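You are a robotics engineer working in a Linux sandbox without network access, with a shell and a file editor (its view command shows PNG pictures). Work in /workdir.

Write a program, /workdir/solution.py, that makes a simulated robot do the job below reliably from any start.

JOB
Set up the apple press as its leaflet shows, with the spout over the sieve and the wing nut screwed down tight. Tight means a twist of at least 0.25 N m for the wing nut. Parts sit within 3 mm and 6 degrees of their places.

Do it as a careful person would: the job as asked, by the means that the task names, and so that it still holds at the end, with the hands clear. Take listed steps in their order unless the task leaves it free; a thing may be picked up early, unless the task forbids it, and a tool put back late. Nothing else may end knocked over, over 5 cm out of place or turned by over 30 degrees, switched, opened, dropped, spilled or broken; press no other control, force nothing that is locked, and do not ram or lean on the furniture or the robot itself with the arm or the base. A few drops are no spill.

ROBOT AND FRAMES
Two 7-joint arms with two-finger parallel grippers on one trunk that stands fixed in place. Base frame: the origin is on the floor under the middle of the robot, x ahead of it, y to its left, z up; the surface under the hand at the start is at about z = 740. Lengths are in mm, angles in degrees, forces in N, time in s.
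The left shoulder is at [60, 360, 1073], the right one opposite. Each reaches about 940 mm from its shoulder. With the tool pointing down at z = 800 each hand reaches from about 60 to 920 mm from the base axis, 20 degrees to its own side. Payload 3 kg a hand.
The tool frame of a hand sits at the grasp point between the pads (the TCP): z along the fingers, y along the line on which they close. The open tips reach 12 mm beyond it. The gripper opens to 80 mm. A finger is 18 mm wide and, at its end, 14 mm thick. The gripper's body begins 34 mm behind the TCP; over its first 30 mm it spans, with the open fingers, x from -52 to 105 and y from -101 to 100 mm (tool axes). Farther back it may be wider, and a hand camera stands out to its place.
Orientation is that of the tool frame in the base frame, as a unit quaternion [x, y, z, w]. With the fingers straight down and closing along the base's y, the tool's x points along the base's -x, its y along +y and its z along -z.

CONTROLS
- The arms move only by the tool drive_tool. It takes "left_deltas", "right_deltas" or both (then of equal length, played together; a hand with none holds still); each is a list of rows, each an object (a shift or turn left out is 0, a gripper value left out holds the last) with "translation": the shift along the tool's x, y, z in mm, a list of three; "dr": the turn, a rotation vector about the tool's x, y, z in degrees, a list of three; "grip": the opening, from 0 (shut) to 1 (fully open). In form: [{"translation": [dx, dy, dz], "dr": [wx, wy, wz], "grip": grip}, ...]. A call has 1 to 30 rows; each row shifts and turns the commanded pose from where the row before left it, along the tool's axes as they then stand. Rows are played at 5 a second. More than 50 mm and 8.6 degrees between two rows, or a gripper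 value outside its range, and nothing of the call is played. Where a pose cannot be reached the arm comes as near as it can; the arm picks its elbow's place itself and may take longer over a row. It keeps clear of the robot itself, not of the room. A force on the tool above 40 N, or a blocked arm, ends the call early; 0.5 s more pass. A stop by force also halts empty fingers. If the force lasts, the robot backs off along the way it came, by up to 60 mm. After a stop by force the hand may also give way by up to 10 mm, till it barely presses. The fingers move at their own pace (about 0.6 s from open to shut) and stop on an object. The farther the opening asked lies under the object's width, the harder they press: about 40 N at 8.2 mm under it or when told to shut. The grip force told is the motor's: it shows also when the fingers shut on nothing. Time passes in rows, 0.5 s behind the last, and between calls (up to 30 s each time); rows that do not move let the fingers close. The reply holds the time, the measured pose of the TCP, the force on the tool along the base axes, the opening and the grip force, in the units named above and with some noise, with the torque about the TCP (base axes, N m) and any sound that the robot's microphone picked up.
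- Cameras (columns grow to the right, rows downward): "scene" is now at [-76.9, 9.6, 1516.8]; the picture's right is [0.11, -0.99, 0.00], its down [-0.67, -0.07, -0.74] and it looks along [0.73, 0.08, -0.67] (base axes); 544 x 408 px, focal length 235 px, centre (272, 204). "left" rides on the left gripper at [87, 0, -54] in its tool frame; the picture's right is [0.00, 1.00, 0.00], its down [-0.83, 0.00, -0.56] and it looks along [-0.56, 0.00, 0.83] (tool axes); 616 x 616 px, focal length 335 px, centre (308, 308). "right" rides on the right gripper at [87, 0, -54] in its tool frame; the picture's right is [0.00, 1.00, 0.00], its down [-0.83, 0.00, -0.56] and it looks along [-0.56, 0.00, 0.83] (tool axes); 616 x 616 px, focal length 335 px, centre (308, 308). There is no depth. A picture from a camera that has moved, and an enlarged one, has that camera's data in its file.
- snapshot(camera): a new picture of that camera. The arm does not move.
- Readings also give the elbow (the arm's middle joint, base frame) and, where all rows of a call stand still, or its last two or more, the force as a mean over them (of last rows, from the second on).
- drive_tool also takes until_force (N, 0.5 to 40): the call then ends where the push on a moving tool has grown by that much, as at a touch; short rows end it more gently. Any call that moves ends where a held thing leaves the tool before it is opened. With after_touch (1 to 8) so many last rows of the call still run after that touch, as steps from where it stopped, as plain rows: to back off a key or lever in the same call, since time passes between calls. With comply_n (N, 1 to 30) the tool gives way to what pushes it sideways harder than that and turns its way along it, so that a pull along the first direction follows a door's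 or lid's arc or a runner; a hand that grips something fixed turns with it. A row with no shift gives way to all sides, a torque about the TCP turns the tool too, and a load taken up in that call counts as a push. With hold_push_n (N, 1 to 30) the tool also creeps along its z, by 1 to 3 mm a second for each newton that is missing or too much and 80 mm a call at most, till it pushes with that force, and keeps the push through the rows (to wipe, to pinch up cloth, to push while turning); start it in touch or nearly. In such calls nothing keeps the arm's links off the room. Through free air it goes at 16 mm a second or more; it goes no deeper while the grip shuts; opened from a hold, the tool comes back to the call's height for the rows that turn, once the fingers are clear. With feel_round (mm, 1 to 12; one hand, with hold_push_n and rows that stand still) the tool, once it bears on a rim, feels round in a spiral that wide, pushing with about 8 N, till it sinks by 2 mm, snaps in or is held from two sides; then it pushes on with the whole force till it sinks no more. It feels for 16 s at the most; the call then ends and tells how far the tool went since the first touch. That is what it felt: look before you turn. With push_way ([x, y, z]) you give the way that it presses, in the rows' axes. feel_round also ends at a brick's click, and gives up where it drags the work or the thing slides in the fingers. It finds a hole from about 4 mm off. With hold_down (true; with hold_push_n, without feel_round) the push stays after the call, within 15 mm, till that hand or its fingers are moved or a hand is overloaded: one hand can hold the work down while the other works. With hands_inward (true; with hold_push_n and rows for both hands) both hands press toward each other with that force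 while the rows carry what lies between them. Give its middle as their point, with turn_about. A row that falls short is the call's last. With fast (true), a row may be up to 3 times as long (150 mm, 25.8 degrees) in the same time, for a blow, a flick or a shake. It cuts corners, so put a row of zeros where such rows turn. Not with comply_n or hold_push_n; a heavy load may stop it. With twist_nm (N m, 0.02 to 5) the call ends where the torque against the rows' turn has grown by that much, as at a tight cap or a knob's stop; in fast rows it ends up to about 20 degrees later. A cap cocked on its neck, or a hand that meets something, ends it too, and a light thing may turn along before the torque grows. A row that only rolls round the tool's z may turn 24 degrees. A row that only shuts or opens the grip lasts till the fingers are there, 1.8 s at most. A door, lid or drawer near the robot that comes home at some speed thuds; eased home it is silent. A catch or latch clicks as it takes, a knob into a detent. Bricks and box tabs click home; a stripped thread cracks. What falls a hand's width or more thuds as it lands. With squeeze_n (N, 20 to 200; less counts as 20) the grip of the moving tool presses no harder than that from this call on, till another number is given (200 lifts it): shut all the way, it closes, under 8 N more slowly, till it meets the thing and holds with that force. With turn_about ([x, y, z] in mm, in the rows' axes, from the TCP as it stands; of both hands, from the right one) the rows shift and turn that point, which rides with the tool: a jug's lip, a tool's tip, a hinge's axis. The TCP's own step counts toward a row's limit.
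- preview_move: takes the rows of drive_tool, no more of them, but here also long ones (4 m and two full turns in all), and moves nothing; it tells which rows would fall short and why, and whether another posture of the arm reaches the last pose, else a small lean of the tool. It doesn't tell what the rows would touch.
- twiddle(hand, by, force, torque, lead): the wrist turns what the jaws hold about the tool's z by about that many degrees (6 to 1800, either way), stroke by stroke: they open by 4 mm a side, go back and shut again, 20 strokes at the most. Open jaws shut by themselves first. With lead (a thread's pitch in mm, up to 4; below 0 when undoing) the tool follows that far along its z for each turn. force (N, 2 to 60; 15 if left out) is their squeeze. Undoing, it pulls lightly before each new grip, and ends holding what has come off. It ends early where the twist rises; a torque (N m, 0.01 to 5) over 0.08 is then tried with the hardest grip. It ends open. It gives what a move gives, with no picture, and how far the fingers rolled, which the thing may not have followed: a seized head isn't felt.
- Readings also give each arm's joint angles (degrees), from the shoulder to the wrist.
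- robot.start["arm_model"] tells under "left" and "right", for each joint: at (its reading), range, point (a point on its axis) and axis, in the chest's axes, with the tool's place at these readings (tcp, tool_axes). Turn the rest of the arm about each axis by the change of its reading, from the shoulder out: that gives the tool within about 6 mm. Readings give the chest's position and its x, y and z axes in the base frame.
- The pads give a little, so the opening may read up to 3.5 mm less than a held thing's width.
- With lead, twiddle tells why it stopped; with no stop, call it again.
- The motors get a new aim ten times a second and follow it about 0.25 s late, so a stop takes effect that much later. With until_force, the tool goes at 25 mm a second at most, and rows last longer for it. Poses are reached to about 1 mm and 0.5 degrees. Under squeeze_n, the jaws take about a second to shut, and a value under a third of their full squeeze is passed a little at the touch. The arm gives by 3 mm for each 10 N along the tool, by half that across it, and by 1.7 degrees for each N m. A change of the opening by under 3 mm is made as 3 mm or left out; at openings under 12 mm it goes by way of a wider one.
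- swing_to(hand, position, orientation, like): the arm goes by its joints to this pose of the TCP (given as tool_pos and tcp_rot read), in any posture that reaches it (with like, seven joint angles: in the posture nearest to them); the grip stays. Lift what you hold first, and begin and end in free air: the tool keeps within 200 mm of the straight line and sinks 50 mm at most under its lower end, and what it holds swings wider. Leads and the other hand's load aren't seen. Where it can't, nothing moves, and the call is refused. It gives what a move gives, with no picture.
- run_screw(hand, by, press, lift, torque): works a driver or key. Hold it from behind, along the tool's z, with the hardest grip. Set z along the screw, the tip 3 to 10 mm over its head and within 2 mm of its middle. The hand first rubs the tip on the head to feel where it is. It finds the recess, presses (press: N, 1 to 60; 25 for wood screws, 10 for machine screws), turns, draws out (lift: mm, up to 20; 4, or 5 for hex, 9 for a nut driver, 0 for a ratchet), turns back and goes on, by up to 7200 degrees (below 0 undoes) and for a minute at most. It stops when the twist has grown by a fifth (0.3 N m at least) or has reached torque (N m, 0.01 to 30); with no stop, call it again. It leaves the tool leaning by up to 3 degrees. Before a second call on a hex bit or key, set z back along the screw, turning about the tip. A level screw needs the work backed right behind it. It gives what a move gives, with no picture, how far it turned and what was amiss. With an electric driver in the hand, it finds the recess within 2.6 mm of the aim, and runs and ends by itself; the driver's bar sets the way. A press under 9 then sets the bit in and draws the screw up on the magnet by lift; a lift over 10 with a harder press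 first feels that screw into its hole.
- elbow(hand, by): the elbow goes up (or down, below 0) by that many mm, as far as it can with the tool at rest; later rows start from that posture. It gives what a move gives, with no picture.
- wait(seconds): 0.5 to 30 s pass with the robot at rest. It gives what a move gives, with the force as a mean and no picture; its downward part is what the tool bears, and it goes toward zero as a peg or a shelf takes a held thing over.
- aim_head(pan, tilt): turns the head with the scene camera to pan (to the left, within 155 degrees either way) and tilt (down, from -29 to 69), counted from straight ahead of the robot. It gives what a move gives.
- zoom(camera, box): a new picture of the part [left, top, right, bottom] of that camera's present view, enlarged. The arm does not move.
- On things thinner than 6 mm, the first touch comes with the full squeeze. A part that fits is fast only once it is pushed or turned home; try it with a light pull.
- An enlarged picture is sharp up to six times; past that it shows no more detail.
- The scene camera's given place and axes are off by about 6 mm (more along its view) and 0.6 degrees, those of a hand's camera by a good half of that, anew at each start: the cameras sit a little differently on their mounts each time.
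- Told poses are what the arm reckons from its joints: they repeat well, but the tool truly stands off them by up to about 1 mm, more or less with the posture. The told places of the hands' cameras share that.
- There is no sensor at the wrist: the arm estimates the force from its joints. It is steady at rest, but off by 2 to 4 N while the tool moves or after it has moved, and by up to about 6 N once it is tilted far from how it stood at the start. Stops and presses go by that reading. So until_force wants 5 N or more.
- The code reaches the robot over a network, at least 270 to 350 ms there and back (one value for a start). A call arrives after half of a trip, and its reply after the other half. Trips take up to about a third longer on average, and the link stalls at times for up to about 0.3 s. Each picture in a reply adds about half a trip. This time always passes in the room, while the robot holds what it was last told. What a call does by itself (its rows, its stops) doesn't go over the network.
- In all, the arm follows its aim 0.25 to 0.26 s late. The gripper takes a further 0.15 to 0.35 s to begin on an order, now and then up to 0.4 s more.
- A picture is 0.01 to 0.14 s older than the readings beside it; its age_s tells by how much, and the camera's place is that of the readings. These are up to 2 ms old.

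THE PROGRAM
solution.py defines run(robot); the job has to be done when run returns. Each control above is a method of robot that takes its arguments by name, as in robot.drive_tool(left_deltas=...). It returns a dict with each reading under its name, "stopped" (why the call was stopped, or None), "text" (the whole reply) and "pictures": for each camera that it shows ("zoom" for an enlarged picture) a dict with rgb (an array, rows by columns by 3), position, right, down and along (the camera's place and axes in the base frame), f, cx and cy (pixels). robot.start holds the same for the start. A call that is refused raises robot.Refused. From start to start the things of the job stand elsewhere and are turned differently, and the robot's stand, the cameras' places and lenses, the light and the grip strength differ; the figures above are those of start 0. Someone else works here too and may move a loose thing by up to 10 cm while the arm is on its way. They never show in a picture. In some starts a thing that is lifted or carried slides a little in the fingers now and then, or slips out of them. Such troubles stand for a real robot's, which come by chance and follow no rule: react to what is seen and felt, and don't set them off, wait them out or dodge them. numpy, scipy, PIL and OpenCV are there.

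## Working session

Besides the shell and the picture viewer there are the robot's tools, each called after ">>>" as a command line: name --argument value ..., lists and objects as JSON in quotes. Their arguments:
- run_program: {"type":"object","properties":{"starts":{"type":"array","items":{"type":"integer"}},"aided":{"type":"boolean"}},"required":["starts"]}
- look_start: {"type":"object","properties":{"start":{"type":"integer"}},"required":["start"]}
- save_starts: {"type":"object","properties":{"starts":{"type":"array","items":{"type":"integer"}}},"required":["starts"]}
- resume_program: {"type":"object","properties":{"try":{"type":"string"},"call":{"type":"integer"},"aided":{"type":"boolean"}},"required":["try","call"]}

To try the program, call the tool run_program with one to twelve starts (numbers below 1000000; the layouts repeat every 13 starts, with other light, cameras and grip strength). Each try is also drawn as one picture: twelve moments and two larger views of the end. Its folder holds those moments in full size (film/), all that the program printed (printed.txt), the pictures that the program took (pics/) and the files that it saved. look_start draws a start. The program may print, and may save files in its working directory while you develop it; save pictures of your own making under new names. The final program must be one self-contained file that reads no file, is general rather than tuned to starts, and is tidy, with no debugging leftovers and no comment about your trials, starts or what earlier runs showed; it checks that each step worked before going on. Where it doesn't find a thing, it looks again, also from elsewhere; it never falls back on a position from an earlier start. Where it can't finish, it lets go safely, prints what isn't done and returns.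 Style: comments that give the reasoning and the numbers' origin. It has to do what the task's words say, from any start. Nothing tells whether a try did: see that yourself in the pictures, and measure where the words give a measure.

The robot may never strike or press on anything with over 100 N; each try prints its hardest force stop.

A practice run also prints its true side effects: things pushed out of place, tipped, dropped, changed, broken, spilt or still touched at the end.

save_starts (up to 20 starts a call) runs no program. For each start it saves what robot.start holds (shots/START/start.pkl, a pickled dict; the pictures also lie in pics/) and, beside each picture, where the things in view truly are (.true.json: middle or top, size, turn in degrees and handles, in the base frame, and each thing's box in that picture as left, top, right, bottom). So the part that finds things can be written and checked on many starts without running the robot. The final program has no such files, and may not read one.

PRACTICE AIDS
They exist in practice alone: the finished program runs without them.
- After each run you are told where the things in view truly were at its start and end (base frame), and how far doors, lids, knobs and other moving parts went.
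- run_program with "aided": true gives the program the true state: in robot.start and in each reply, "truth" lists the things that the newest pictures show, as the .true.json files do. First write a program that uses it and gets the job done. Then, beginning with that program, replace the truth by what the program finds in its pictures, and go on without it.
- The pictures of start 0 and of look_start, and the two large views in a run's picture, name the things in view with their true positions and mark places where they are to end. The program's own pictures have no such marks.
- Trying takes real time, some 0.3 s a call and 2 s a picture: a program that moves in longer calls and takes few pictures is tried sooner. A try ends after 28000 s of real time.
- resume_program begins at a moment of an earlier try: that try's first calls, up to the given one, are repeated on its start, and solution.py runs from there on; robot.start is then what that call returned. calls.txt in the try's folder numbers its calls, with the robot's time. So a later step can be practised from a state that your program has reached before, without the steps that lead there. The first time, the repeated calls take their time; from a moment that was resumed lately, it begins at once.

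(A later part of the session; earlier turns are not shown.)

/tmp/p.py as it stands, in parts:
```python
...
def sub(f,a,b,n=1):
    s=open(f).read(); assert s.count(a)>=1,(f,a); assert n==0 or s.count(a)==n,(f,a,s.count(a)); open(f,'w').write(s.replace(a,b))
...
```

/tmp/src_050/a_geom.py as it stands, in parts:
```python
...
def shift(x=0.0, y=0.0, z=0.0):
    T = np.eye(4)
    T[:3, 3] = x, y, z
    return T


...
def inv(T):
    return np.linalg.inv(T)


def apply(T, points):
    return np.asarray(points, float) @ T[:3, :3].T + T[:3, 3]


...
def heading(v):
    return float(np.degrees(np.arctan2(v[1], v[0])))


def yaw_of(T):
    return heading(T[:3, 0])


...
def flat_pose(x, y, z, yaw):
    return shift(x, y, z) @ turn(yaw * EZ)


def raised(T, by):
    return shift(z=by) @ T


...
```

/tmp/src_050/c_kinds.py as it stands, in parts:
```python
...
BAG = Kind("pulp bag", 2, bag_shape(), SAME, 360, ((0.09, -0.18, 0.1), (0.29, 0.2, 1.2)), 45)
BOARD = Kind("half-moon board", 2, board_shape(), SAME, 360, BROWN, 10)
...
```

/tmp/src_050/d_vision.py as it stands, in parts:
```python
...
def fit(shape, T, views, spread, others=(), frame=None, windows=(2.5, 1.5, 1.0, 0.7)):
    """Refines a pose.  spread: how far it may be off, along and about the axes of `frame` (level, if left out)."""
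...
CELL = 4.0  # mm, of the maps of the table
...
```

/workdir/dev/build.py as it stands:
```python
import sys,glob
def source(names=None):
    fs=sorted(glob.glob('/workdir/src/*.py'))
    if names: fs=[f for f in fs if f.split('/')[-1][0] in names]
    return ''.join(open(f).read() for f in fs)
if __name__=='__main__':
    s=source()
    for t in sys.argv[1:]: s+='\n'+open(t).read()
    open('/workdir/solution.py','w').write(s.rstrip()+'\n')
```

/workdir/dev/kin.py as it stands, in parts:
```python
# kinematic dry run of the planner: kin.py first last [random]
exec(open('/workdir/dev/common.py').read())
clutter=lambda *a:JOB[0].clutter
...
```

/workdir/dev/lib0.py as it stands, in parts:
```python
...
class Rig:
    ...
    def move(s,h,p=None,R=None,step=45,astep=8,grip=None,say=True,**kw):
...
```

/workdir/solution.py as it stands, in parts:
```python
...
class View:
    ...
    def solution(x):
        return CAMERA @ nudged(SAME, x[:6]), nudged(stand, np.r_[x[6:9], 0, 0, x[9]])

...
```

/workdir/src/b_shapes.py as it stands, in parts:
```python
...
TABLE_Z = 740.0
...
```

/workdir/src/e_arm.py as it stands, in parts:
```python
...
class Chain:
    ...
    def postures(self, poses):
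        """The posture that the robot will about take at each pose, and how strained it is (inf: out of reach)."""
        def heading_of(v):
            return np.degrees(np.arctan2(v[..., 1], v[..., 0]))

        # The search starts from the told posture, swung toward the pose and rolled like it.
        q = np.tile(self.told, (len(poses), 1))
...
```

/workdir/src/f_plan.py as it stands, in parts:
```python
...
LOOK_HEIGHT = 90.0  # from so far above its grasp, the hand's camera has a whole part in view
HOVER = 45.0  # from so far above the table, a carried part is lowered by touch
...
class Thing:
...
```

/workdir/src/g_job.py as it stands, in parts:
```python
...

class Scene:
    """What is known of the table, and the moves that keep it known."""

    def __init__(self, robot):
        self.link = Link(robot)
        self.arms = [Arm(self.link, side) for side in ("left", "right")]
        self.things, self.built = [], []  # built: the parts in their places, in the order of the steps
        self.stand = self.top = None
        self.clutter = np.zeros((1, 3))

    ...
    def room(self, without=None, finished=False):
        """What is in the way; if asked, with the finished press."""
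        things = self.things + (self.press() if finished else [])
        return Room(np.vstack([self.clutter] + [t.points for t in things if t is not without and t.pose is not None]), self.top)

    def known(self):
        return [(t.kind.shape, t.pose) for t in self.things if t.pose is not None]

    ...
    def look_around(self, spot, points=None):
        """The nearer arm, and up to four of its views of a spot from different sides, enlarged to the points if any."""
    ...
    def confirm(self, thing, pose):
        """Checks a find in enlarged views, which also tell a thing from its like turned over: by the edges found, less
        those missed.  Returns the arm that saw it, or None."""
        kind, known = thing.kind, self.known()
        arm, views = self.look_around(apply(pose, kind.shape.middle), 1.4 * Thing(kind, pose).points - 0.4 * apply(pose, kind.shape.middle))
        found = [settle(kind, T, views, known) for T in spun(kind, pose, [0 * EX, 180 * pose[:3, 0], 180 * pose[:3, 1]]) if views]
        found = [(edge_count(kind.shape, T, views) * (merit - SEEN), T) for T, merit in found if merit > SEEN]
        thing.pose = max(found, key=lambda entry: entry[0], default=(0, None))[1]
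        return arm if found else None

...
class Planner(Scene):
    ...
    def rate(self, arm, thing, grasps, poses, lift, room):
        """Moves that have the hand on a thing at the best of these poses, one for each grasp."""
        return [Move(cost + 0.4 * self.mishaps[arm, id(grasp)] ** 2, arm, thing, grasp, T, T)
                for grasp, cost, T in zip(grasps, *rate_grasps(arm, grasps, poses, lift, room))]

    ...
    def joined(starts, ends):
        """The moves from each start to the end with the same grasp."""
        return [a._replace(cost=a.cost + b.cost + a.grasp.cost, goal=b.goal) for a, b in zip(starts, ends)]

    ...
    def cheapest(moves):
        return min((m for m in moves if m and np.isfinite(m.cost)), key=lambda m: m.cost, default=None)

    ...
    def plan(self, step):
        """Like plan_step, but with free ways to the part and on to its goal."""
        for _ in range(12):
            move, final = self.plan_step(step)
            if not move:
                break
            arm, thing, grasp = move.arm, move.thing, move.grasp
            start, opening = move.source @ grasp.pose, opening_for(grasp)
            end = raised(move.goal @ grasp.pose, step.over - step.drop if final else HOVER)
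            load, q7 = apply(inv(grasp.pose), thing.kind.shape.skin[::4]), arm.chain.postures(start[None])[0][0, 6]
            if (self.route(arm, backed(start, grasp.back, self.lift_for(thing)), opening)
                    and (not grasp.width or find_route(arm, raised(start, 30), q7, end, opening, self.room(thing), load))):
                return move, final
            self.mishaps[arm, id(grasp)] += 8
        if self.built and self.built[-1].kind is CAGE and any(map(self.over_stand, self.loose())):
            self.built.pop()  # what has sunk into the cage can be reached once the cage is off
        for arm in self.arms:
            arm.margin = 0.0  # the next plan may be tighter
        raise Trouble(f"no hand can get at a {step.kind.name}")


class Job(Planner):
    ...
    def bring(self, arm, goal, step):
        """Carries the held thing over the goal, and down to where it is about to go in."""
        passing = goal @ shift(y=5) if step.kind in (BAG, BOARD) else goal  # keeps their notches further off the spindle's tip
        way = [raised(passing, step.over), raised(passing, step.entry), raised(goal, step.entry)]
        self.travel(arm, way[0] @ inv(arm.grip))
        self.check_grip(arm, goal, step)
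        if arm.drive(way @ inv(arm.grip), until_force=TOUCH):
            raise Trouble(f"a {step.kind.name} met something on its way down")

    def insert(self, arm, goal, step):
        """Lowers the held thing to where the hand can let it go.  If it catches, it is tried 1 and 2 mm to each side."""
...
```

```bash
cd /workdir/src && cat > /tmp/e3.py <<'EOF'
import sys; sys.path.insert(0,'/workdir/dev')
from p import *
g='g_job.py'
sub(g,'''class Scene:
''','''def passing(step, place):
    """Where a part comes down over its place: one with a notch keeps 5 mm further off the spindle's tip."""
    return place @ shift(y=5) if step.kind in (BAG, BOARD) else place


class Scene:
''')
sub(g,'''            end = raised(move.goal @ grasp.pose, step.over - step.drop if final else HOVER)
''','''            end = (raised(passing(step, move.goal), step.over - step.drop) if final else raised(move.goal, HOVER)) @ grasp.pose
''')
sub(g,'''        passing = goal @ shift(y=5) if step.kind in (BAG, BOARD) else goal  # keeps their notches further off the spindle's tip
        way = [raised(passing, step.over), raised(passing, step.entry), raised(goal, step.entry)]
''','''        way = [raised(passing(step, goal), step.over), raised(passing(step, goal), step.entry), raised(goal, step.entry)]
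''')
EOF
python3 /tmp/e3.py; cd ..; export OMP_NUM_THREADS=1; cat /tmp/tru.txt; (python3 dev/kin.py 0 6 > /tmp/k1.txt 2>&1 &); timeout 500 python3 dev/kin.py 6 13 > /tmp/k2.txt 2>&1; cat /tmp/k1.txt /tmp/k2.txt | cut -c1-330
```

```text
0 1 [['l1.0/1', 'r0.9/1', 'l0.8/1', 'l0.8/1', 'top0.2'], ['r0.5/4', 'r0.5/4', 'l0.6/4', 'l0.6/4', 'top0.5']]
1 -6 [['l0.8/1', 'r0.8/1', 'r0.8/1', 'l0.8/1', 'top0.2'], ['l0.4/4', 'l0.4/4', 'l0.5/4', 'l0.5/4', 'top0.3']]
3 180 [['l0.7/1', 'l0.7/1', 'l0.8/1', 'l0.8/1', 'top0.2'], ['l0.4/4', 'l0.4/4', 'l0.5/4', 'l0.5/4', 'top0.2']]
10 4 [['l0.8/1', 'r0.9/1', 'r0.9/1', 'l0.8/1', 'top0.2'], ['r0.5/4', 'r0.5/4', 'l0.6/4', 'l0.6/4', 'top0.3']]
12 -176 [['l0.8/1', 'r0.8/1', 'r0.8/1', 'l0.8/1', 'top0.3'], ['r0.5/4', 'r0.5/4', 'l0.6/4', 'l0.5/4', 'top0.2']]
2 -2 [['l0.8/1', 'r0.9/1', 'l0.9/1', 'l0.8/1', 'top0.2'], ['r0.5/4', 'r0.5/4', 'l0.6/4', 'l0.6/4', 'top0.3']]
7 -1 [['l0.8/1', 'r0.8/1', 'r0.8/1', 'l0.8/1', 'top0.2'], ['r0.5/4', 'r0.5/4', 'l0.6/4', 'l0.6/4', 'top0.3']]
9 -6 [['l0.8/1', 'r0.9/1', 'r0.9/1', 'l0.8/1', 'top0.2'], ['l0.4/4', 'l0.4/4', 'l0.5/4', 'l0.5/4', 'top0.3']]
0 L0 ok 81s rows 1369 aside-cage@2:r0.9/0.5(15s) drag-block@2:r3.9/0.5(8s) drag-block@2:r23.1/0.3(12s) drag-block@2:r3.6/0.3(11s) aside-board@7:r2.7/0.5 
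1 L1 ok 35s rows 1167 noroute1 aside-board@7:l1.7/0.5 noroute1 
2 L3 ok 32s rows 1116 aside-bag@5:l4.3/3.2 
3 L10 ok 33s rows 1242 aside-pan@2:l2.1/0.0 aside-bag@5:l5.1/3.2 
4 L12 ok 29s rows 1048 
5 L2 ok 30s rows 1094 
6 L7 ok 62s rows 1240 drag-block@2:l4.9/0.5(13s) aside-block@11:l3.5/0.1 
7 L9 ok 41s rows 1181 noroute1 aside-pan@2:l2.1/0.0(9s) noroute1 aside-board@7:r1.7/0.1 
8 L11 ok 31s rows 1134 aside-bag@5:l1.9/0.3 
9 L5 ok 34s rows 1165 aside-board@7:r2.9/0.5 aside-nut@13:l2.1/0.2 
10 L4 ok 35s rows 1083 drag-block@11:r2.2/1.0 
11 L6 ok 38s rows 1081 drag-block@2:l21.1/0.8(7s) drag-block@2:l2.3/0.3(7s) 
12 L8 ok 30s rows 1140 
```

```bash
cd /workdir; cat src/a_geom.py
```

```text
import itertools
from collections import Counter, namedtuple
from contextlib import contextmanager
from functools import cached_property

import cv2
import numpy as np
from scipy import ndimage
from scipy.spatial import cKDTree
from scipy.spatial.transform import Rotation

# ======================================================================================
# Geometry.  Lengths in mm, angles in degrees, poses as 4 x 4 matrices.
# ======================================================================================
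EX, EY, EZ = np.eye(3)
SAME = np.eye(4)


def norm(v):
    return np.linalg.norm(v, axis=-1)


def unit(v):
    return v / np.maximum(norm(v), 1e-9)[..., None]


def wrap(angle, period=360.0):
    return (angle + period / 2) % period - period / 2


def pose_of(axes, position=(0.0, 0.0, 0.0)):
    """The pose with these x, y and z axes, which need not be quite square."""
    T = np.eye(4)
    T[:3, :3] = Rotation.from_matrix(np.array(axes, float).T).as_matrix()
    T[:3, 3] = position
    return T


def shift(x=0.0, y=0.0, z=0.0):
    T = np.eye(4)
    T[:3, 3] = x, y, z
    return T


def turn(rotvec):
    T = np.eye(4)
    T[:3, :3] = cv2.Rodrigues(np.radians(rotvec).astype(float))[0]
    return T


def inv(T):
    return np.linalg.inv(T)


def apply(T, points):
    return np.asarray(points, float) @ T[:3, :3].T + T[:3, 3]


def rotvec_of(T):
    return Rotation.from_matrix(T[..., :3, :3]).as_rotvec(degrees=True)


def heading(v):
    return float(np.degrees(np.arctan2(v[1], v[0])))


def yaw_of(T):
    return heading(T[:3, 0])


def tilt_of(T):
    return float(np.degrees(np.arccos(np.clip(T[2, 2], -1, 1))))


def flat_pose(x, y, z, yaw):
    return shift(x, y, z) @ turn(yaw * EZ)


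def raised(T, by):
    return shift(z=by) @ T


def nudged(T, step):
    """T shifted by step[:3] and turned by step[3:] about its own origin, along the outer axes."""
    out = turn(step[3:]) @ T
    out[:3, 3] = T[:3, 3] + step[:3]
    return out


def difference(A, B):
    """The step that nudges B onto A."""
    return np.r_[A[:3, 3] - B[:3, 3], rotvec_of(A @ inv(B))]


def arc(radius, start=0.0, end=360.0, count=24):
    a = np.radians(np.linspace(start, end, count, endpoint=end - start < 360))
    return np.c_[np.cos(a), np.sin(a)] * radius


def rectangle(x0, x1, y0, y1):
    return np.array([[x0, y0], [x1, y0], [x1, y1], [x0, y1]], float)


def span(half, step):
    """Values from -half to half, with 0 among them."""
    return np.arange(-(half // step), half // step + 1) * step


def grid(*axes):
    return np.stack(np.meshgrid(*axes, indexing="ij"), -1).reshape(-1, len(axes)).astype(float)


class Shape:
    """A rigid thing: convex solids (what hides), points on them (what is in the way), edges (what is seen).

    An edge sample is a point, the edge's direction, the normals of the two faces that meet there, the
    radius by which the edge is rounded, and a flag for a drawn line.  The point is on the rounding's axis.
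    """

    def __init__(self):
        self.solids = []
        self.skin = np.zeros((0, 3))
        self.edges = np.zeros((0, 14))

    @cached_property
    def middle(self):
        return (self.skin.min(0) + self.skin.max(0)) / 2

    @cached_property
    def radius(self):
        return norm(self.skin - self.middle).max()

    def solid(self, outline, z0, z1, T=SAME):
        """A prism over a convex, anticlockwise outline."""
        side = np.roll(outline, -1, 0) - outline
        normals = np.vstack([unit(np.c_[side[:, 1], -side[:, 0], np.zeros(len(side))]), -EZ, EZ])
        offsets = np.r_[(normals[:-2, :2] * outline).sum(1), -z0, z1]
        rim = np.vstack([np.linspace(p, p + s, int(norm(s) / 5) + 1, endpoint=False) for p, s in zip(outline, side)])
        inner = grid(*[np.arange(low + 4, high - 2, 8) for low, high in zip(outline.min(0), outline.max(0))])
        inner = inner[(inner @ normals[:-2, :2].T < offsets[:-2]).all(1)]
        layers = [(rim, z) for z in np.linspace(z0, z1, int((z1 - z0) / 12) + 2)] + [(inner, z0), (inner, z1)]
        self.skin = np.vstack([self.skin] + [apply(T, np.c_[flat, np.full(len(flat), z)]) for flat, z in layers])
        normals = normals @ T[:3, :3].T
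        self.solids.append((normals, offsets + normals @ T[:3, 3]))
        return self

    def tube(self, inner, outer, z0, z1, start=0.0, end=360.0, count=16, T=SAME):
        """A round wall as a ring of convex pieces."""
        angles = np.linspace(start, end, count + 1)
        for a, b in zip(angles, angles[1:]):
            self.solid(np.vstack([arc(outer, a, b, 3), arc(inner, a, b, 2)[::-1]]), z0, z1, T)
        return self

    def edge(self, points, along, face_a, face_b, rounding=0.0, T=SAME, drawn=False):
        vectors = [np.broadcast_to(v, points.shape) @ T[:3, :3].T for v in (along, face_a, face_b)]
        rows = np.hstack([apply(T, points), *vectors, np.tile([rounding, drawn], (len(points), 1))])
        self.edges = np.vstack([self.edges, rows])
        return self

    def line(self, p, q, face_a, face_b, rounding=0.0, T=SAME, step=3.0, drawn=False):
        p, q = np.array(p, float), np.array(q, float)
        count = max(2, int(norm(q - p) / step))
        points = p + np.outer((np.arange(count) + 1) / (count + 1), q - p)
        return self.edge(points, unit(q - p), face_a, face_b, rounding, T, drawn)

    def circle(self, radius, z, up=1, out=1, rounding=0.0, start=0.0, end=360.0, T=SAME, step=3.0):
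        """The rim between a level face (facing up or down) and a round wall (facing out or in).
        The crease at a wall's foot shows as a lower rim would."""
        count = max(8, int(np.radians(end - start) * radius / step))
        radial = np.c_[arc(1.0, start, end, count), np.zeros(count)]
        points = radial * (radius - out * rounding) + (z - up * rounding) * EZ
        return self.edge(points, np.cross(EZ, radial), up * EZ, out * radial, rounding, T)

    def rod(self, radius, z0, z1, step=3.0, start=0.0, end=359.9):
        """The outline of a round wall: three edges that are all rounding."""
        normals = np.c_[arc(1.0, start, end, 4), np.zeros(4)]
        for face_a, face_b in zip(normals, normals[1:]):
            self.line(z0 * EZ, z1 * EZ, face_a, face_b, radius, step=step)
        return self

    def slab(self, outline, z0, z1, rounding=0.0, T=SAME, bottom=True, step=3.0):
        """A convex prism with all its edges."""
        self.solid(outline, z0, z1, T)
        side = np.roll(outline, -1, 0) - outline
        normals = unit(np.c_[side[:, 1], -side[:, 0], np.zeros(len(side))])
        before = np.roll(normals, 1, 0)
        inward = (normals + before) / (1 + (normals * before).sum(1, keepdims=True))
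        core = np.c_[outline, np.zeros(len(outline))] - rounding * inward
        low, high = (z0 + rounding) * EZ, (z1 - rounding) * EZ
        for p, q, normal, last in zip(core, np.roll(core, -1, 0), normals, before):
            self.line(p + high, q + high, EZ, normal, rounding, T, step)
            self.line(p + low, p + high, last, normal, rounding, T, step)
            if bottom:
                self.line(p + low, q + low, -EZ, normal, rounding, T, step)
        return self

    @cached_property
    def planes(self):
        """The normals and offsets of all faces, and where each solid's faces begin."""
        normals, offsets = zip(*self.solids)
        return np.vstack(normals).T, np.concatenate(offsets), np.cumsum([0] + [len(o) for o in offsets[:-1]])

    def hides(self, T, points, eye, slack=0.4):
        """Which of the points are hidden from the eye by this shape, standing at T and shrunk by slack."""
        back = inv(T)
        local, eye = apply(back, points), apply(back, eye)
        sight = unit(eye - local)
        hidden = norm(np.cross(self.middle - eye, sight)) < self.radius if self.solids else np.zeros(len(points), bool)
        if hidden.any():
            normals, offsets, first = self.planes
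            start = (local + 2.0 * sight)[hidden]  # 2 mm off the point, so that an edge is not hidden by its own faces
            rate = (eye - start) @ normals
            at = (offsets - slack - start @ normals) / np.where(np.abs(rate) < 1e-9, 1e-9, rate)
            enter = np.maximum.reduceat(np.where(rate < 0, at, 0.0), first, 1)
            leave = np.minimum.reduceat(np.where(rate >= 0, at, 1.0), first, 1)
            hidden[hidden] = (np.maximum(enter, 0.0) < np.minimum(leave, 1.0)).any(1)
        return hidden

    def distance(self, T, points):
        """A lower bound of each point's distance from this shape standing at T; below 0 inside it."""
        normals, offsets, first = self.planes
        return np.maximum.reduceat(apply(inv(T), points) @ normals - offsets, first, 1).min(1)
```

```bash
cd /workdir; python3 dev/build.py; awk 'length>130{print FILENAME":"FNR": "length": "$0}' src/*.py; grep -n " $" src/*.py; cat > /tmp/unused.py <<'EOF'
import ast,collections,re
s=open('/workdir/solution.py').read(); t=ast.parse(s)
words=collections.Counter(re.findall(r'[A-Za-z_]\w*',s))
for n in ast.walk(t):
    if isinstance(n,(ast.FunctionDef,ast.ClassDef)) and words[n.name]<2: print('unused',n.name)
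    if isinstance(n,ast.FunctionDef):
        loads={x.id for x in ast.walk(n) if isinstance(x,ast.Name) and isinstance(x.ctx,ast.Load)}
        stores={x.id for x in ast.walk(n) if isinstance(x,ast.Name) and isinstance(x.ctx,ast.Store)}|{a.arg for a in n.args.args}
        for v in stores-loads-{'_','self'}: print('unused local',n.name,v)
for n in t.body:
    if isinstance(n,ast.Assign):
        for x in ast.walk(n.targets[0]):
            if isinstance(x,ast.Name) and words[x.id]<2: print('unused const',x.id)
EOF
python3 /tmp/unused.py; grep -n -i "trial\|\bstart [0-9]\|earlier\|\bruns\?\b\|seldom\|layout\|truth\|aided\|practice" solution.py
```

```text
src/d_vision.py:353: 140:         T = fit(kind.shape, flat_pose(*resting[:2, 3], TABLE_Z, yaw_of(resting)) @ kind.rest, views, (2, 2, 0.05, 0.01, 0.01, 3), others)[0]
src/f_plan.py:147: 131:         return CELL * (ndimage.distance_transform_edt(np.pad(self.top, 1))[1:-1, 1:-1] - ndimage.distance_transform_edt(~self.top))
src/f_plan.py:227: 137:         costs[likely] = strain.reshape(len(stages), -1).max(0) + np.where(air < arm.margin, np.inf, 2 * np.maximum(0, 1 - air / 50) ** 2)
src/g_job.py:212: 140:         arm, views = self.look_around(apply(pose, kind.shape.middle), 1.4 * Thing(kind, pose).points - 0.4 * apply(pose, kind.shape.middle))
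src/g_job.py:323: 137:                 there = self.cheapest(self.joined(before, self.rate(first, thing, [m.grasp for m in before], [pose], LOOK_HEIGHT, room)))
src/g_job.py:386: 131:                     if (air < np.minimum(8, air[0] + np.linspace(0, 0.2 * length, 11))).any():  # it must draw away from neighbours
src/g_job.py:403: 132:         move = self.cheapest(m for arm in self.arms for m in self.rate(arm, thing, presses, [thing.pose], LOOK_HEIGHT, self.room()))
src/f_plan.py:77:        NUT.name: [((0, 0, z), EY, 30) for z in (12, 22)] + [((x, 0, 27), EY, 7.2) for x in (-31, 31)] + 
unused run
232:RING_X = -102.8  # the beaker's ring; the stand's x axis runs from it to the spindle
1529:        # A right pose is borne out by 0.7 or more, a wrong one seldom by 0.55.
2213:        """Runs the nut down with the half-open fingers as a spanner on its wings."""
2288:def run(robot):
```

```bash
cd /workdir; sed -n 1,112p src/b_shapes.py; sed -n 20,60p src/c_kinds.py; sed -n 345,358p src/d_vision.py; awk 'length>120' solution.py | wc -l
```

```text
# ======================================================================================
# The things.  All sizes were measured in enlarged pictures of the hand cameras.
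# Each part's origin is on its bottom, on the line where the spindle will be.
# ======================================================================================
TABLE_Z = 740.0
TIP_Z = 266.0  # the spindle's tip above the table
STITCH = 135 / 11.5  # degrees from one zigzag of a bag's seam to the next
RING_X = -102.8  # the beaker's ring; the stand's x axis runs from it to the spindle


def stand_shape():
    s = Shape().solid(rectangle(-150, 90, -85, 85), 0, 18).solid(arc(45), 18, 73).solid(arc(57.75), 73.2, 80)
    s.solid(arc(6, count=8), 80, TIP_Z).rod(6, 100, 190, step=5)
    for p, q, normal in (((-134, -83), (74, -83), -EY), ((-134, 83), (74, 83), EY),
                         ((-148, -69), (-148, 69), -EX), ((88, -69), (88, 69), EX)):
        s.line((*p, 16), (*q, 16), EZ, normal, 2, step=6).line((*p, 5.6), (*q, 5.6), -EZ, normal, 2, step=9)
    s.circle(57.75, 80, step=4).circle(57.75, 73.2, up=-1, step=6)
    ring = dict(T=shift(RING_X), step=5)
    s.circle(28.75, 23.2, out=-1, **ring).circle(32, 23.2, **ring)
    return s.circle(32, 18, up=-1, **ring).circle(28.75, 18, up=-1, out=-1, **ring)


def beaker_shape():
    s = Shape().tube(25.7, 28, 0, 50).solid(arc(26), 0, 3.5).circle(28, 50).circle(25.7, 50, out=-1).circle(28, 3.5, step=5)
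    s.rod(28, 4, 46, step=8)
    s.solids = []  # glass hides nothing
    return s


def sieve_shape():
    s = Shape().tube(21, 29, 17.5, 27).solid(arc(23.5), 0, 17.5).rod(23.5, 2, 12)
    return s.circle(29, 25.8).circle(29, 17.5, up=-1).circle(21, 24.7, out=-1).circle(23.5, 0, up=-1, step=5)


def pan_shape():
    """The spout points along x."""
    s = Shape().tube(73.5, 76.7, 0, 20.8, 9, 351, 20).solid(arc(75), 0, 3.2).solid(arc(9, count=12), 0, 22.4)
    wall = dict(start=12, end=348, step=5)
    s.circle(76.9, 20.5, rounding=1.5, **wall).circle(73.4, 20.8, out=-1, **wall)
    s.circle(76.6, 0, up=-1, rounding=1.2, **wall).circle(73.4, 3.1, up=-1, out=-1, **wall)
    s.circle(9.2, 22.5, rounding=1.2).circle(6.2, 22.4, out=-1, step=2).circle(9.2, 3.1, up=-1, step=2).rod(9.2, 5, 21, step=4)
    s.solid(rectangle(74, 98.5, -12, 12), 0, 3.2).line((98, -12, 0.3), (98, 12, 0.3), -EZ, EX, step=1.5)
    for sign in (1, -1):
        s.solid(rectangle(74, 98.5, sign * 10.5 - 1.5, sign * 10.5 + 1.5), 0, 21)
        for y, outward in ((sign * 12, sign * EY), (sign * 9, -sign * EY)):
            s.line((77, y, 21), (98.5, y, 21), EZ, outward, step=2).line((98.5, y, 3), (98.5, y, 21), EX, outward, step=2)
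        s.line((77, sign * 12, 0.6), (98.5, sign * 12, 0.6), -EZ, sign * EY)
    lug = np.array([(64.3, 3), (73.5, 3), (73.5, 13), (67.3, 13), (64.3, 6.5)])
    for angle in (45, 135, 225, 315):  # the lugs that centre the cage
        s.slab(lug, -4, 4, 0, turn(angle * EZ) @ turn(90 * EX), step=2)
    return s


def cage_shape():
    s = Shape()
    for angle in range(0, 360, 18):
        s.slab(rectangle(55, 62, -7.7, 7.7), 0, 80, 1.0, turn(angle * EZ), bottom=False, step=4)
    # The slats' upright edges lie too close together to tell apart; their tops and the hoops remain.
    s.edges = s.edges[np.abs(s.edges[:, 5]) < 0.5]
    for z in (8.5, 19, 60.5, 72):
        radial = np.c_[arc(1.0, count=50), np.zeros(50)]
        s.edge(63.4 * radial + z * EZ, np.cross(EZ, radial), radial, radial)
    return s


def bag_shape():
    """Half a round, bulging along y.  The cloth has lumps of a millimetre, so the exact place comes from
    the red zigzag seam on top."""
    s = Shape().tube(13, 52.5, 0, 72, 2, 178, 8).rod(52.3, 5, 67, 4, 9, 171)
    s.solids = Shape().tube(15, 49.5, 3, 69, 6, 174, 6).solids
    for z, up in ((72, 1), (0, -1)):
        s.circle(52.2, z, up, 1, 5, 12, 168, step=4).circle(12, z, up, -1, 5, 50, 130, step=2)
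        for sign in (1, -1):
            s.line((sign * 17, 7, z - 5 * up), (sign * 46, 7, z - 5 * up), up * EZ, -EY, 5, step=4)
    for sign in (1, -1):
        s.line((sign * 46.7, 6.7, 5), (sign * 46.7, 6.7, 67), sign * EX, -EY, 5, step=4)
    seam = np.c_[arc(1.0, 22.5, 157.5, 24) * np.tile([[34], [30]], (12, 1)), np.full(24, 72)]
    for p, q in zip(seam, seam[1:]):
        s.line(p, q, EZ, EZ, step=1.5, drawn=True)
    return s


def board_shape():
    """Half a round, bulging along y, with a batten on top."""
    s = Shape().tube(7.5, 53.8, 0, 14, 1, 179, 8).slab(rectangle(-34, 34, 21.2, 37.3), 10, 32, 1.8, bottom=False)
    s.circle(53.8, 13.7, start=5, end=175).circle(53.8, 0, up=-1, start=5, end=175, step=5)
    s.circle(7.1, 13.7, out=-1, start=20, end=160, step=2)
    for sign in (1, -1):
        s.line((sign * 9, 0.9, 13.7), (sign * 53, 0.9, 13.7), EZ, -EY).line((sign * 9, 1.2, 0), (sign * 53, 1.2, 0), -EZ, -EY)
    return s


def block_shape():
    return Shape().slab(rectangle(-42, 42, -10, 10), 0, 20, 1.35, step=2.5)


def plate_shape():
    s = Shape().solid(arc(38), 0, 5).solid(arc(15, count=16), 0, 18.5).solid(arc(13.5, count=16), 0, 20)
    s.circle(38, 5).circle(36, 7, step=6).circle(38, 0, up=-1).circle(15.8, 18.9, step=2)
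    return s.circle(6.6, 20, out=-1, step=1.5)


def nut_shape():
    """The wings spread along x."""
    s = Shape().solid(arc(15, count=16), 0, 30).circle(14.7, 0, up=-1, step=2).circle(13.8, 29.8, step=2).rod(15, 0, 7)
    wing = np.array([(14, 6.9), (40, 16), (40, 40), (26.2, 40), (14, 29.1)])
    for angle in (0, 180):
        s.slab(wing, -3.6, 3.6, 1.0, turn(angle * EZ) @ turn(90 * EX), step=2.5)
    s.edges = s.edges[(norm(s.edges[:, :2]) > 16.5) | (s.edges[:, 12] != 1.0)]  # the wings' roots are in the hub
    return s


LEAFLET_COLOUR = ((0.06, -0.05, -0.1), (0.26, 0.2, 1.3))
LEAFLET_SHAPE = Shape().solid(np.array([(-96.5, 0), (96.5, 0), (0, 265)]), -210, 210, turn(90 * EX))  # a tent of card


def lean_of(kind, T):
    """By how much a thing is tilted from the way it rests on the table."""
    return tilt_of(T @ inv(kind.rest))


def righted(kind, T):
    """Of the poses in which a thing looks as at T, the one that is tilted least."""
    flips = {BLOCK.name: [angle * EX for angle in (90, 180, 270)], CAGE.name: [180 * EX], NUT.name: [180 * EZ]}
    about = shift(*kind.shape.middle)
    alike = [T] + [T @ about @ turn(flip) @ inv(about) for flip in flips.get(kind.name, ())]
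    return min(alike, key=lambda pose: lean_of(kind, pose))


def slant(kind, T):
    """How far a thing is from resting as it should."""
    return lean_of(kind, righted(kind, T))


FALLEN = 25.0  # a thing that slants by more has fallen over; the nut rocks by 16 between its wings
TIPS = np.array([SAME] + [turn((x, y, 0)) for x, y in arc(3.0, count=72)])


def toppled(kind, T):
    """The attitude that a thing tips into from T: it goes the way that lowers its centre most."""
    points = kind.shape.skin - kind.shape.skin.mean(0)
    for _ in range(40):
        tries = TIPS @ T
        T = tries[(points @ tries[:, 2, :3].T).min(0).argmax()]
    return T


        T = scan(kind.shape, poses, grid(*[span(4 * cell, 1.33 * cell)] * 3), views, cell, others)
        if kind in (PAN, CAGE):  # where the spout or the slats are
            angles = span(kind.period / 2 if cell > 2 else 9, 2 * cell)
            T = scan(kind.shape, spun(kind, T, np.outer(angles, T[:3, 2])), np.zeros((1, 3)), views, cell, others)
    T, share = fit(kind.shape, T, views, (4, 4, 4, 6, 6, 6), others, windows=(3.5, 2.5, 1.5, 1.0, 0.7))
    T = righted(kind, T)
    if lean_of(kind, T) < 6 and abs(apply(T, kind.shape.skin)[:, 2].min() - TABLE_Z) < 5:  # it rests on the table
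        resting = T @ inv(kind.rest)
        T = fit(kind.shape, flat_pose(*resting[:2, 3], TABLE_Z, yaw_of(resting)) @ kind.rest, views, (2, 2, 0.05, 0.01, 0.01, 3), others)[0]
    # What is mostly hidden, or lies inside another thing, fits by chance.
    shown, whole = (edge_count(kind.shape, T, views, hiding) for hiding in (others, ()))
    if overlaps(kind, T, others, 0.15, -2) or apply(T, kind.shape.skin)[:, 2].min() < TABLE_Z - 5:
        return T, 0.0
    return T, share * min(1.0, 2 * shown / max(whole, 1))
64
```

```bash
cd /workdir/src && cat > /tmp/e4.py <<'EOF'
import sys; sys.path.insert(0,'/workdir/dev')
from p import *
g='g_job.py'
sub('a_geom.py','import itertools\n','''"""Sets up the apple press as its leaflet shows, and screws its wing nut down tight.

The leaflet's order is: beaker, sieve, drip pan with its spout over the sieve, cage, two pulp bags, two half-moon
boards, two layers of two blocks, pressure plate, wing nut.

The hand cameras do the finding.  Each part has a model of its edges, which is fitted to the pictures: on the table,
again in the fingers, and once more in its place.  A planner chooses the hand, the grasp and the route, and shifts a
part first where no grasp serves for both ends.  Whatever is not as planned raises Trouble, upon which the hands are
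emptied, everything is looked at again, and the job goes on from what is seen.
"""
import itertools
''')
sub('a_geom.py','''    return float(np.degrees(np.arctan2(v[1], v[0])))
''','''    return np.degrees(np.arctan2(v[..., 1], v[..., 0]))
''')
sub('e_arm.py','''        def heading_of(v):
            return np.degrees(np.arctan2(v[..., 1], v[..., 0]))

''','')
sub('e_arm.py','heading_of(','heading(',2)
sub('d_vision.py','''        resting = T @ inv(kind.rest)
        T = fit(kind.shape, flat_pose(*resting[:2, 3], TABLE_Z, yaw_of(resting)) @ kind.rest, views, (2, 2, 0.05, 0.01, 0.01, 3), others)[0]
''','''        foot = T @ inv(kind.rest)
        resting = flat_pose(*foot[:2, 3], TABLE_Z, yaw_of(foot)) @ kind.rest
        T = fit(kind.shape, resting, views, (2, 2, 0.05, 0.01, 0.01, 3), others)[0]
''')
sub('f_plan.py','''        return CELL * (ndimage.distance_transform_edt(np.pad(self.top, 1))[1:-1, 1:-1] - ndimage.distance_transform_edt(~self.top))
''','''        inside = ndimage.distance_transform_edt(np.pad(self.top, 1))[1:-1, 1:-1]
        return CELL * (inside - ndimage.distance_transform_edt(~self.top))
''')
sub('f_plan.py','''        costs[likely] = strain.reshape(len(stages), -1).max(0) + np.where(air < arm.margin, np.inf, 2 * np.maximum(0, 1 - air / 50) ** 2)
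''','''        cramp = np.where(air < arm.margin, np.inf, 2 * np.maximum(0, 1 - air / 50) ** 2)
        costs[likely] = strain.reshape(len(stages), -1).max(0) + cramp
''')
sub('f_plan.py','(-31, 31)] + \n','(-31, 31)] +\n')
sub(g,'''        kind, known = thing.kind, self.known()
        arm, views = self.look_around(apply(pose, kind.shape.middle), 1.4 * Thing(kind, pose).points - 0.4 * apply(pose, kind.shape.middle))
''','''        kind, known, guess = thing.kind, self.known(), Thing(thing.kind, pose)
        arm, views = self.look_around(guess.middle, guess.middle + 1.4 * (guess.points - guess.middle))
''')
sub(g,'''                there = self.cheapest(self.joined(before, self.rate(first, thing, [m.grasp for m in before], [pose], LOOK_HEIGHT, room)))
''','''                there = self.cheapest(self.joined(
                    before, self.rate(first, thing, [m.grasp for m in before], [pose], LOOK_HEIGHT, room)))
''')
sub(g,'''                    if (air < np.minimum(8, air[0] + np.linspace(0, 0.2 * length, 11))).any():  # it must draw away from neighbours
                        continue
''','''                    if (air < np.minimum(8, air[0] + np.linspace(0, 0.2 * length, 11))).any():
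                        continue  # it has to draw away from its neighbours
''')
sub(g,'''        move = self.cheapest(m for arm in self.arms for m in self.rate(arm, thing, presses, [thing.pose], LOOK_HEIGHT, self.room()))
''','''        room = self.room()
        move = self.cheapest(m for arm in self.arms for m in self.rate(arm, thing, presses, [thing.pose], LOOK_HEIGHT, room))
''')
sub(g,'''        # A right pose is borne out by 0.7 or more, a wrong one seldom by 0.55.
''','''        # Up to half of a model's edges meet some edge by chance, so the search widens unless clearly more are found.
''')
EOF
python3 /tmp/e4.py; cd ..; grep -n "heading(" src/*.py | cut -c1-150; OMP_NUM_THREADS=1 python3 dev/kin.py 4 5; bash dev/mk.sh x_run
```

```text
src/a_geom.py:73:def heading(v):
src/a_geom.py:78:    return heading(T[:3, 0])
src/e_arm.py:70:        swing = heading(poses[:, :3, 3] - self.points[0]) - heading(self.tool[:3, 3] - self.points[0])
src/g_job.py:189:        bearing = heading(target - arm.shoulder)
4 L12 ok 28s rows 1048 
```

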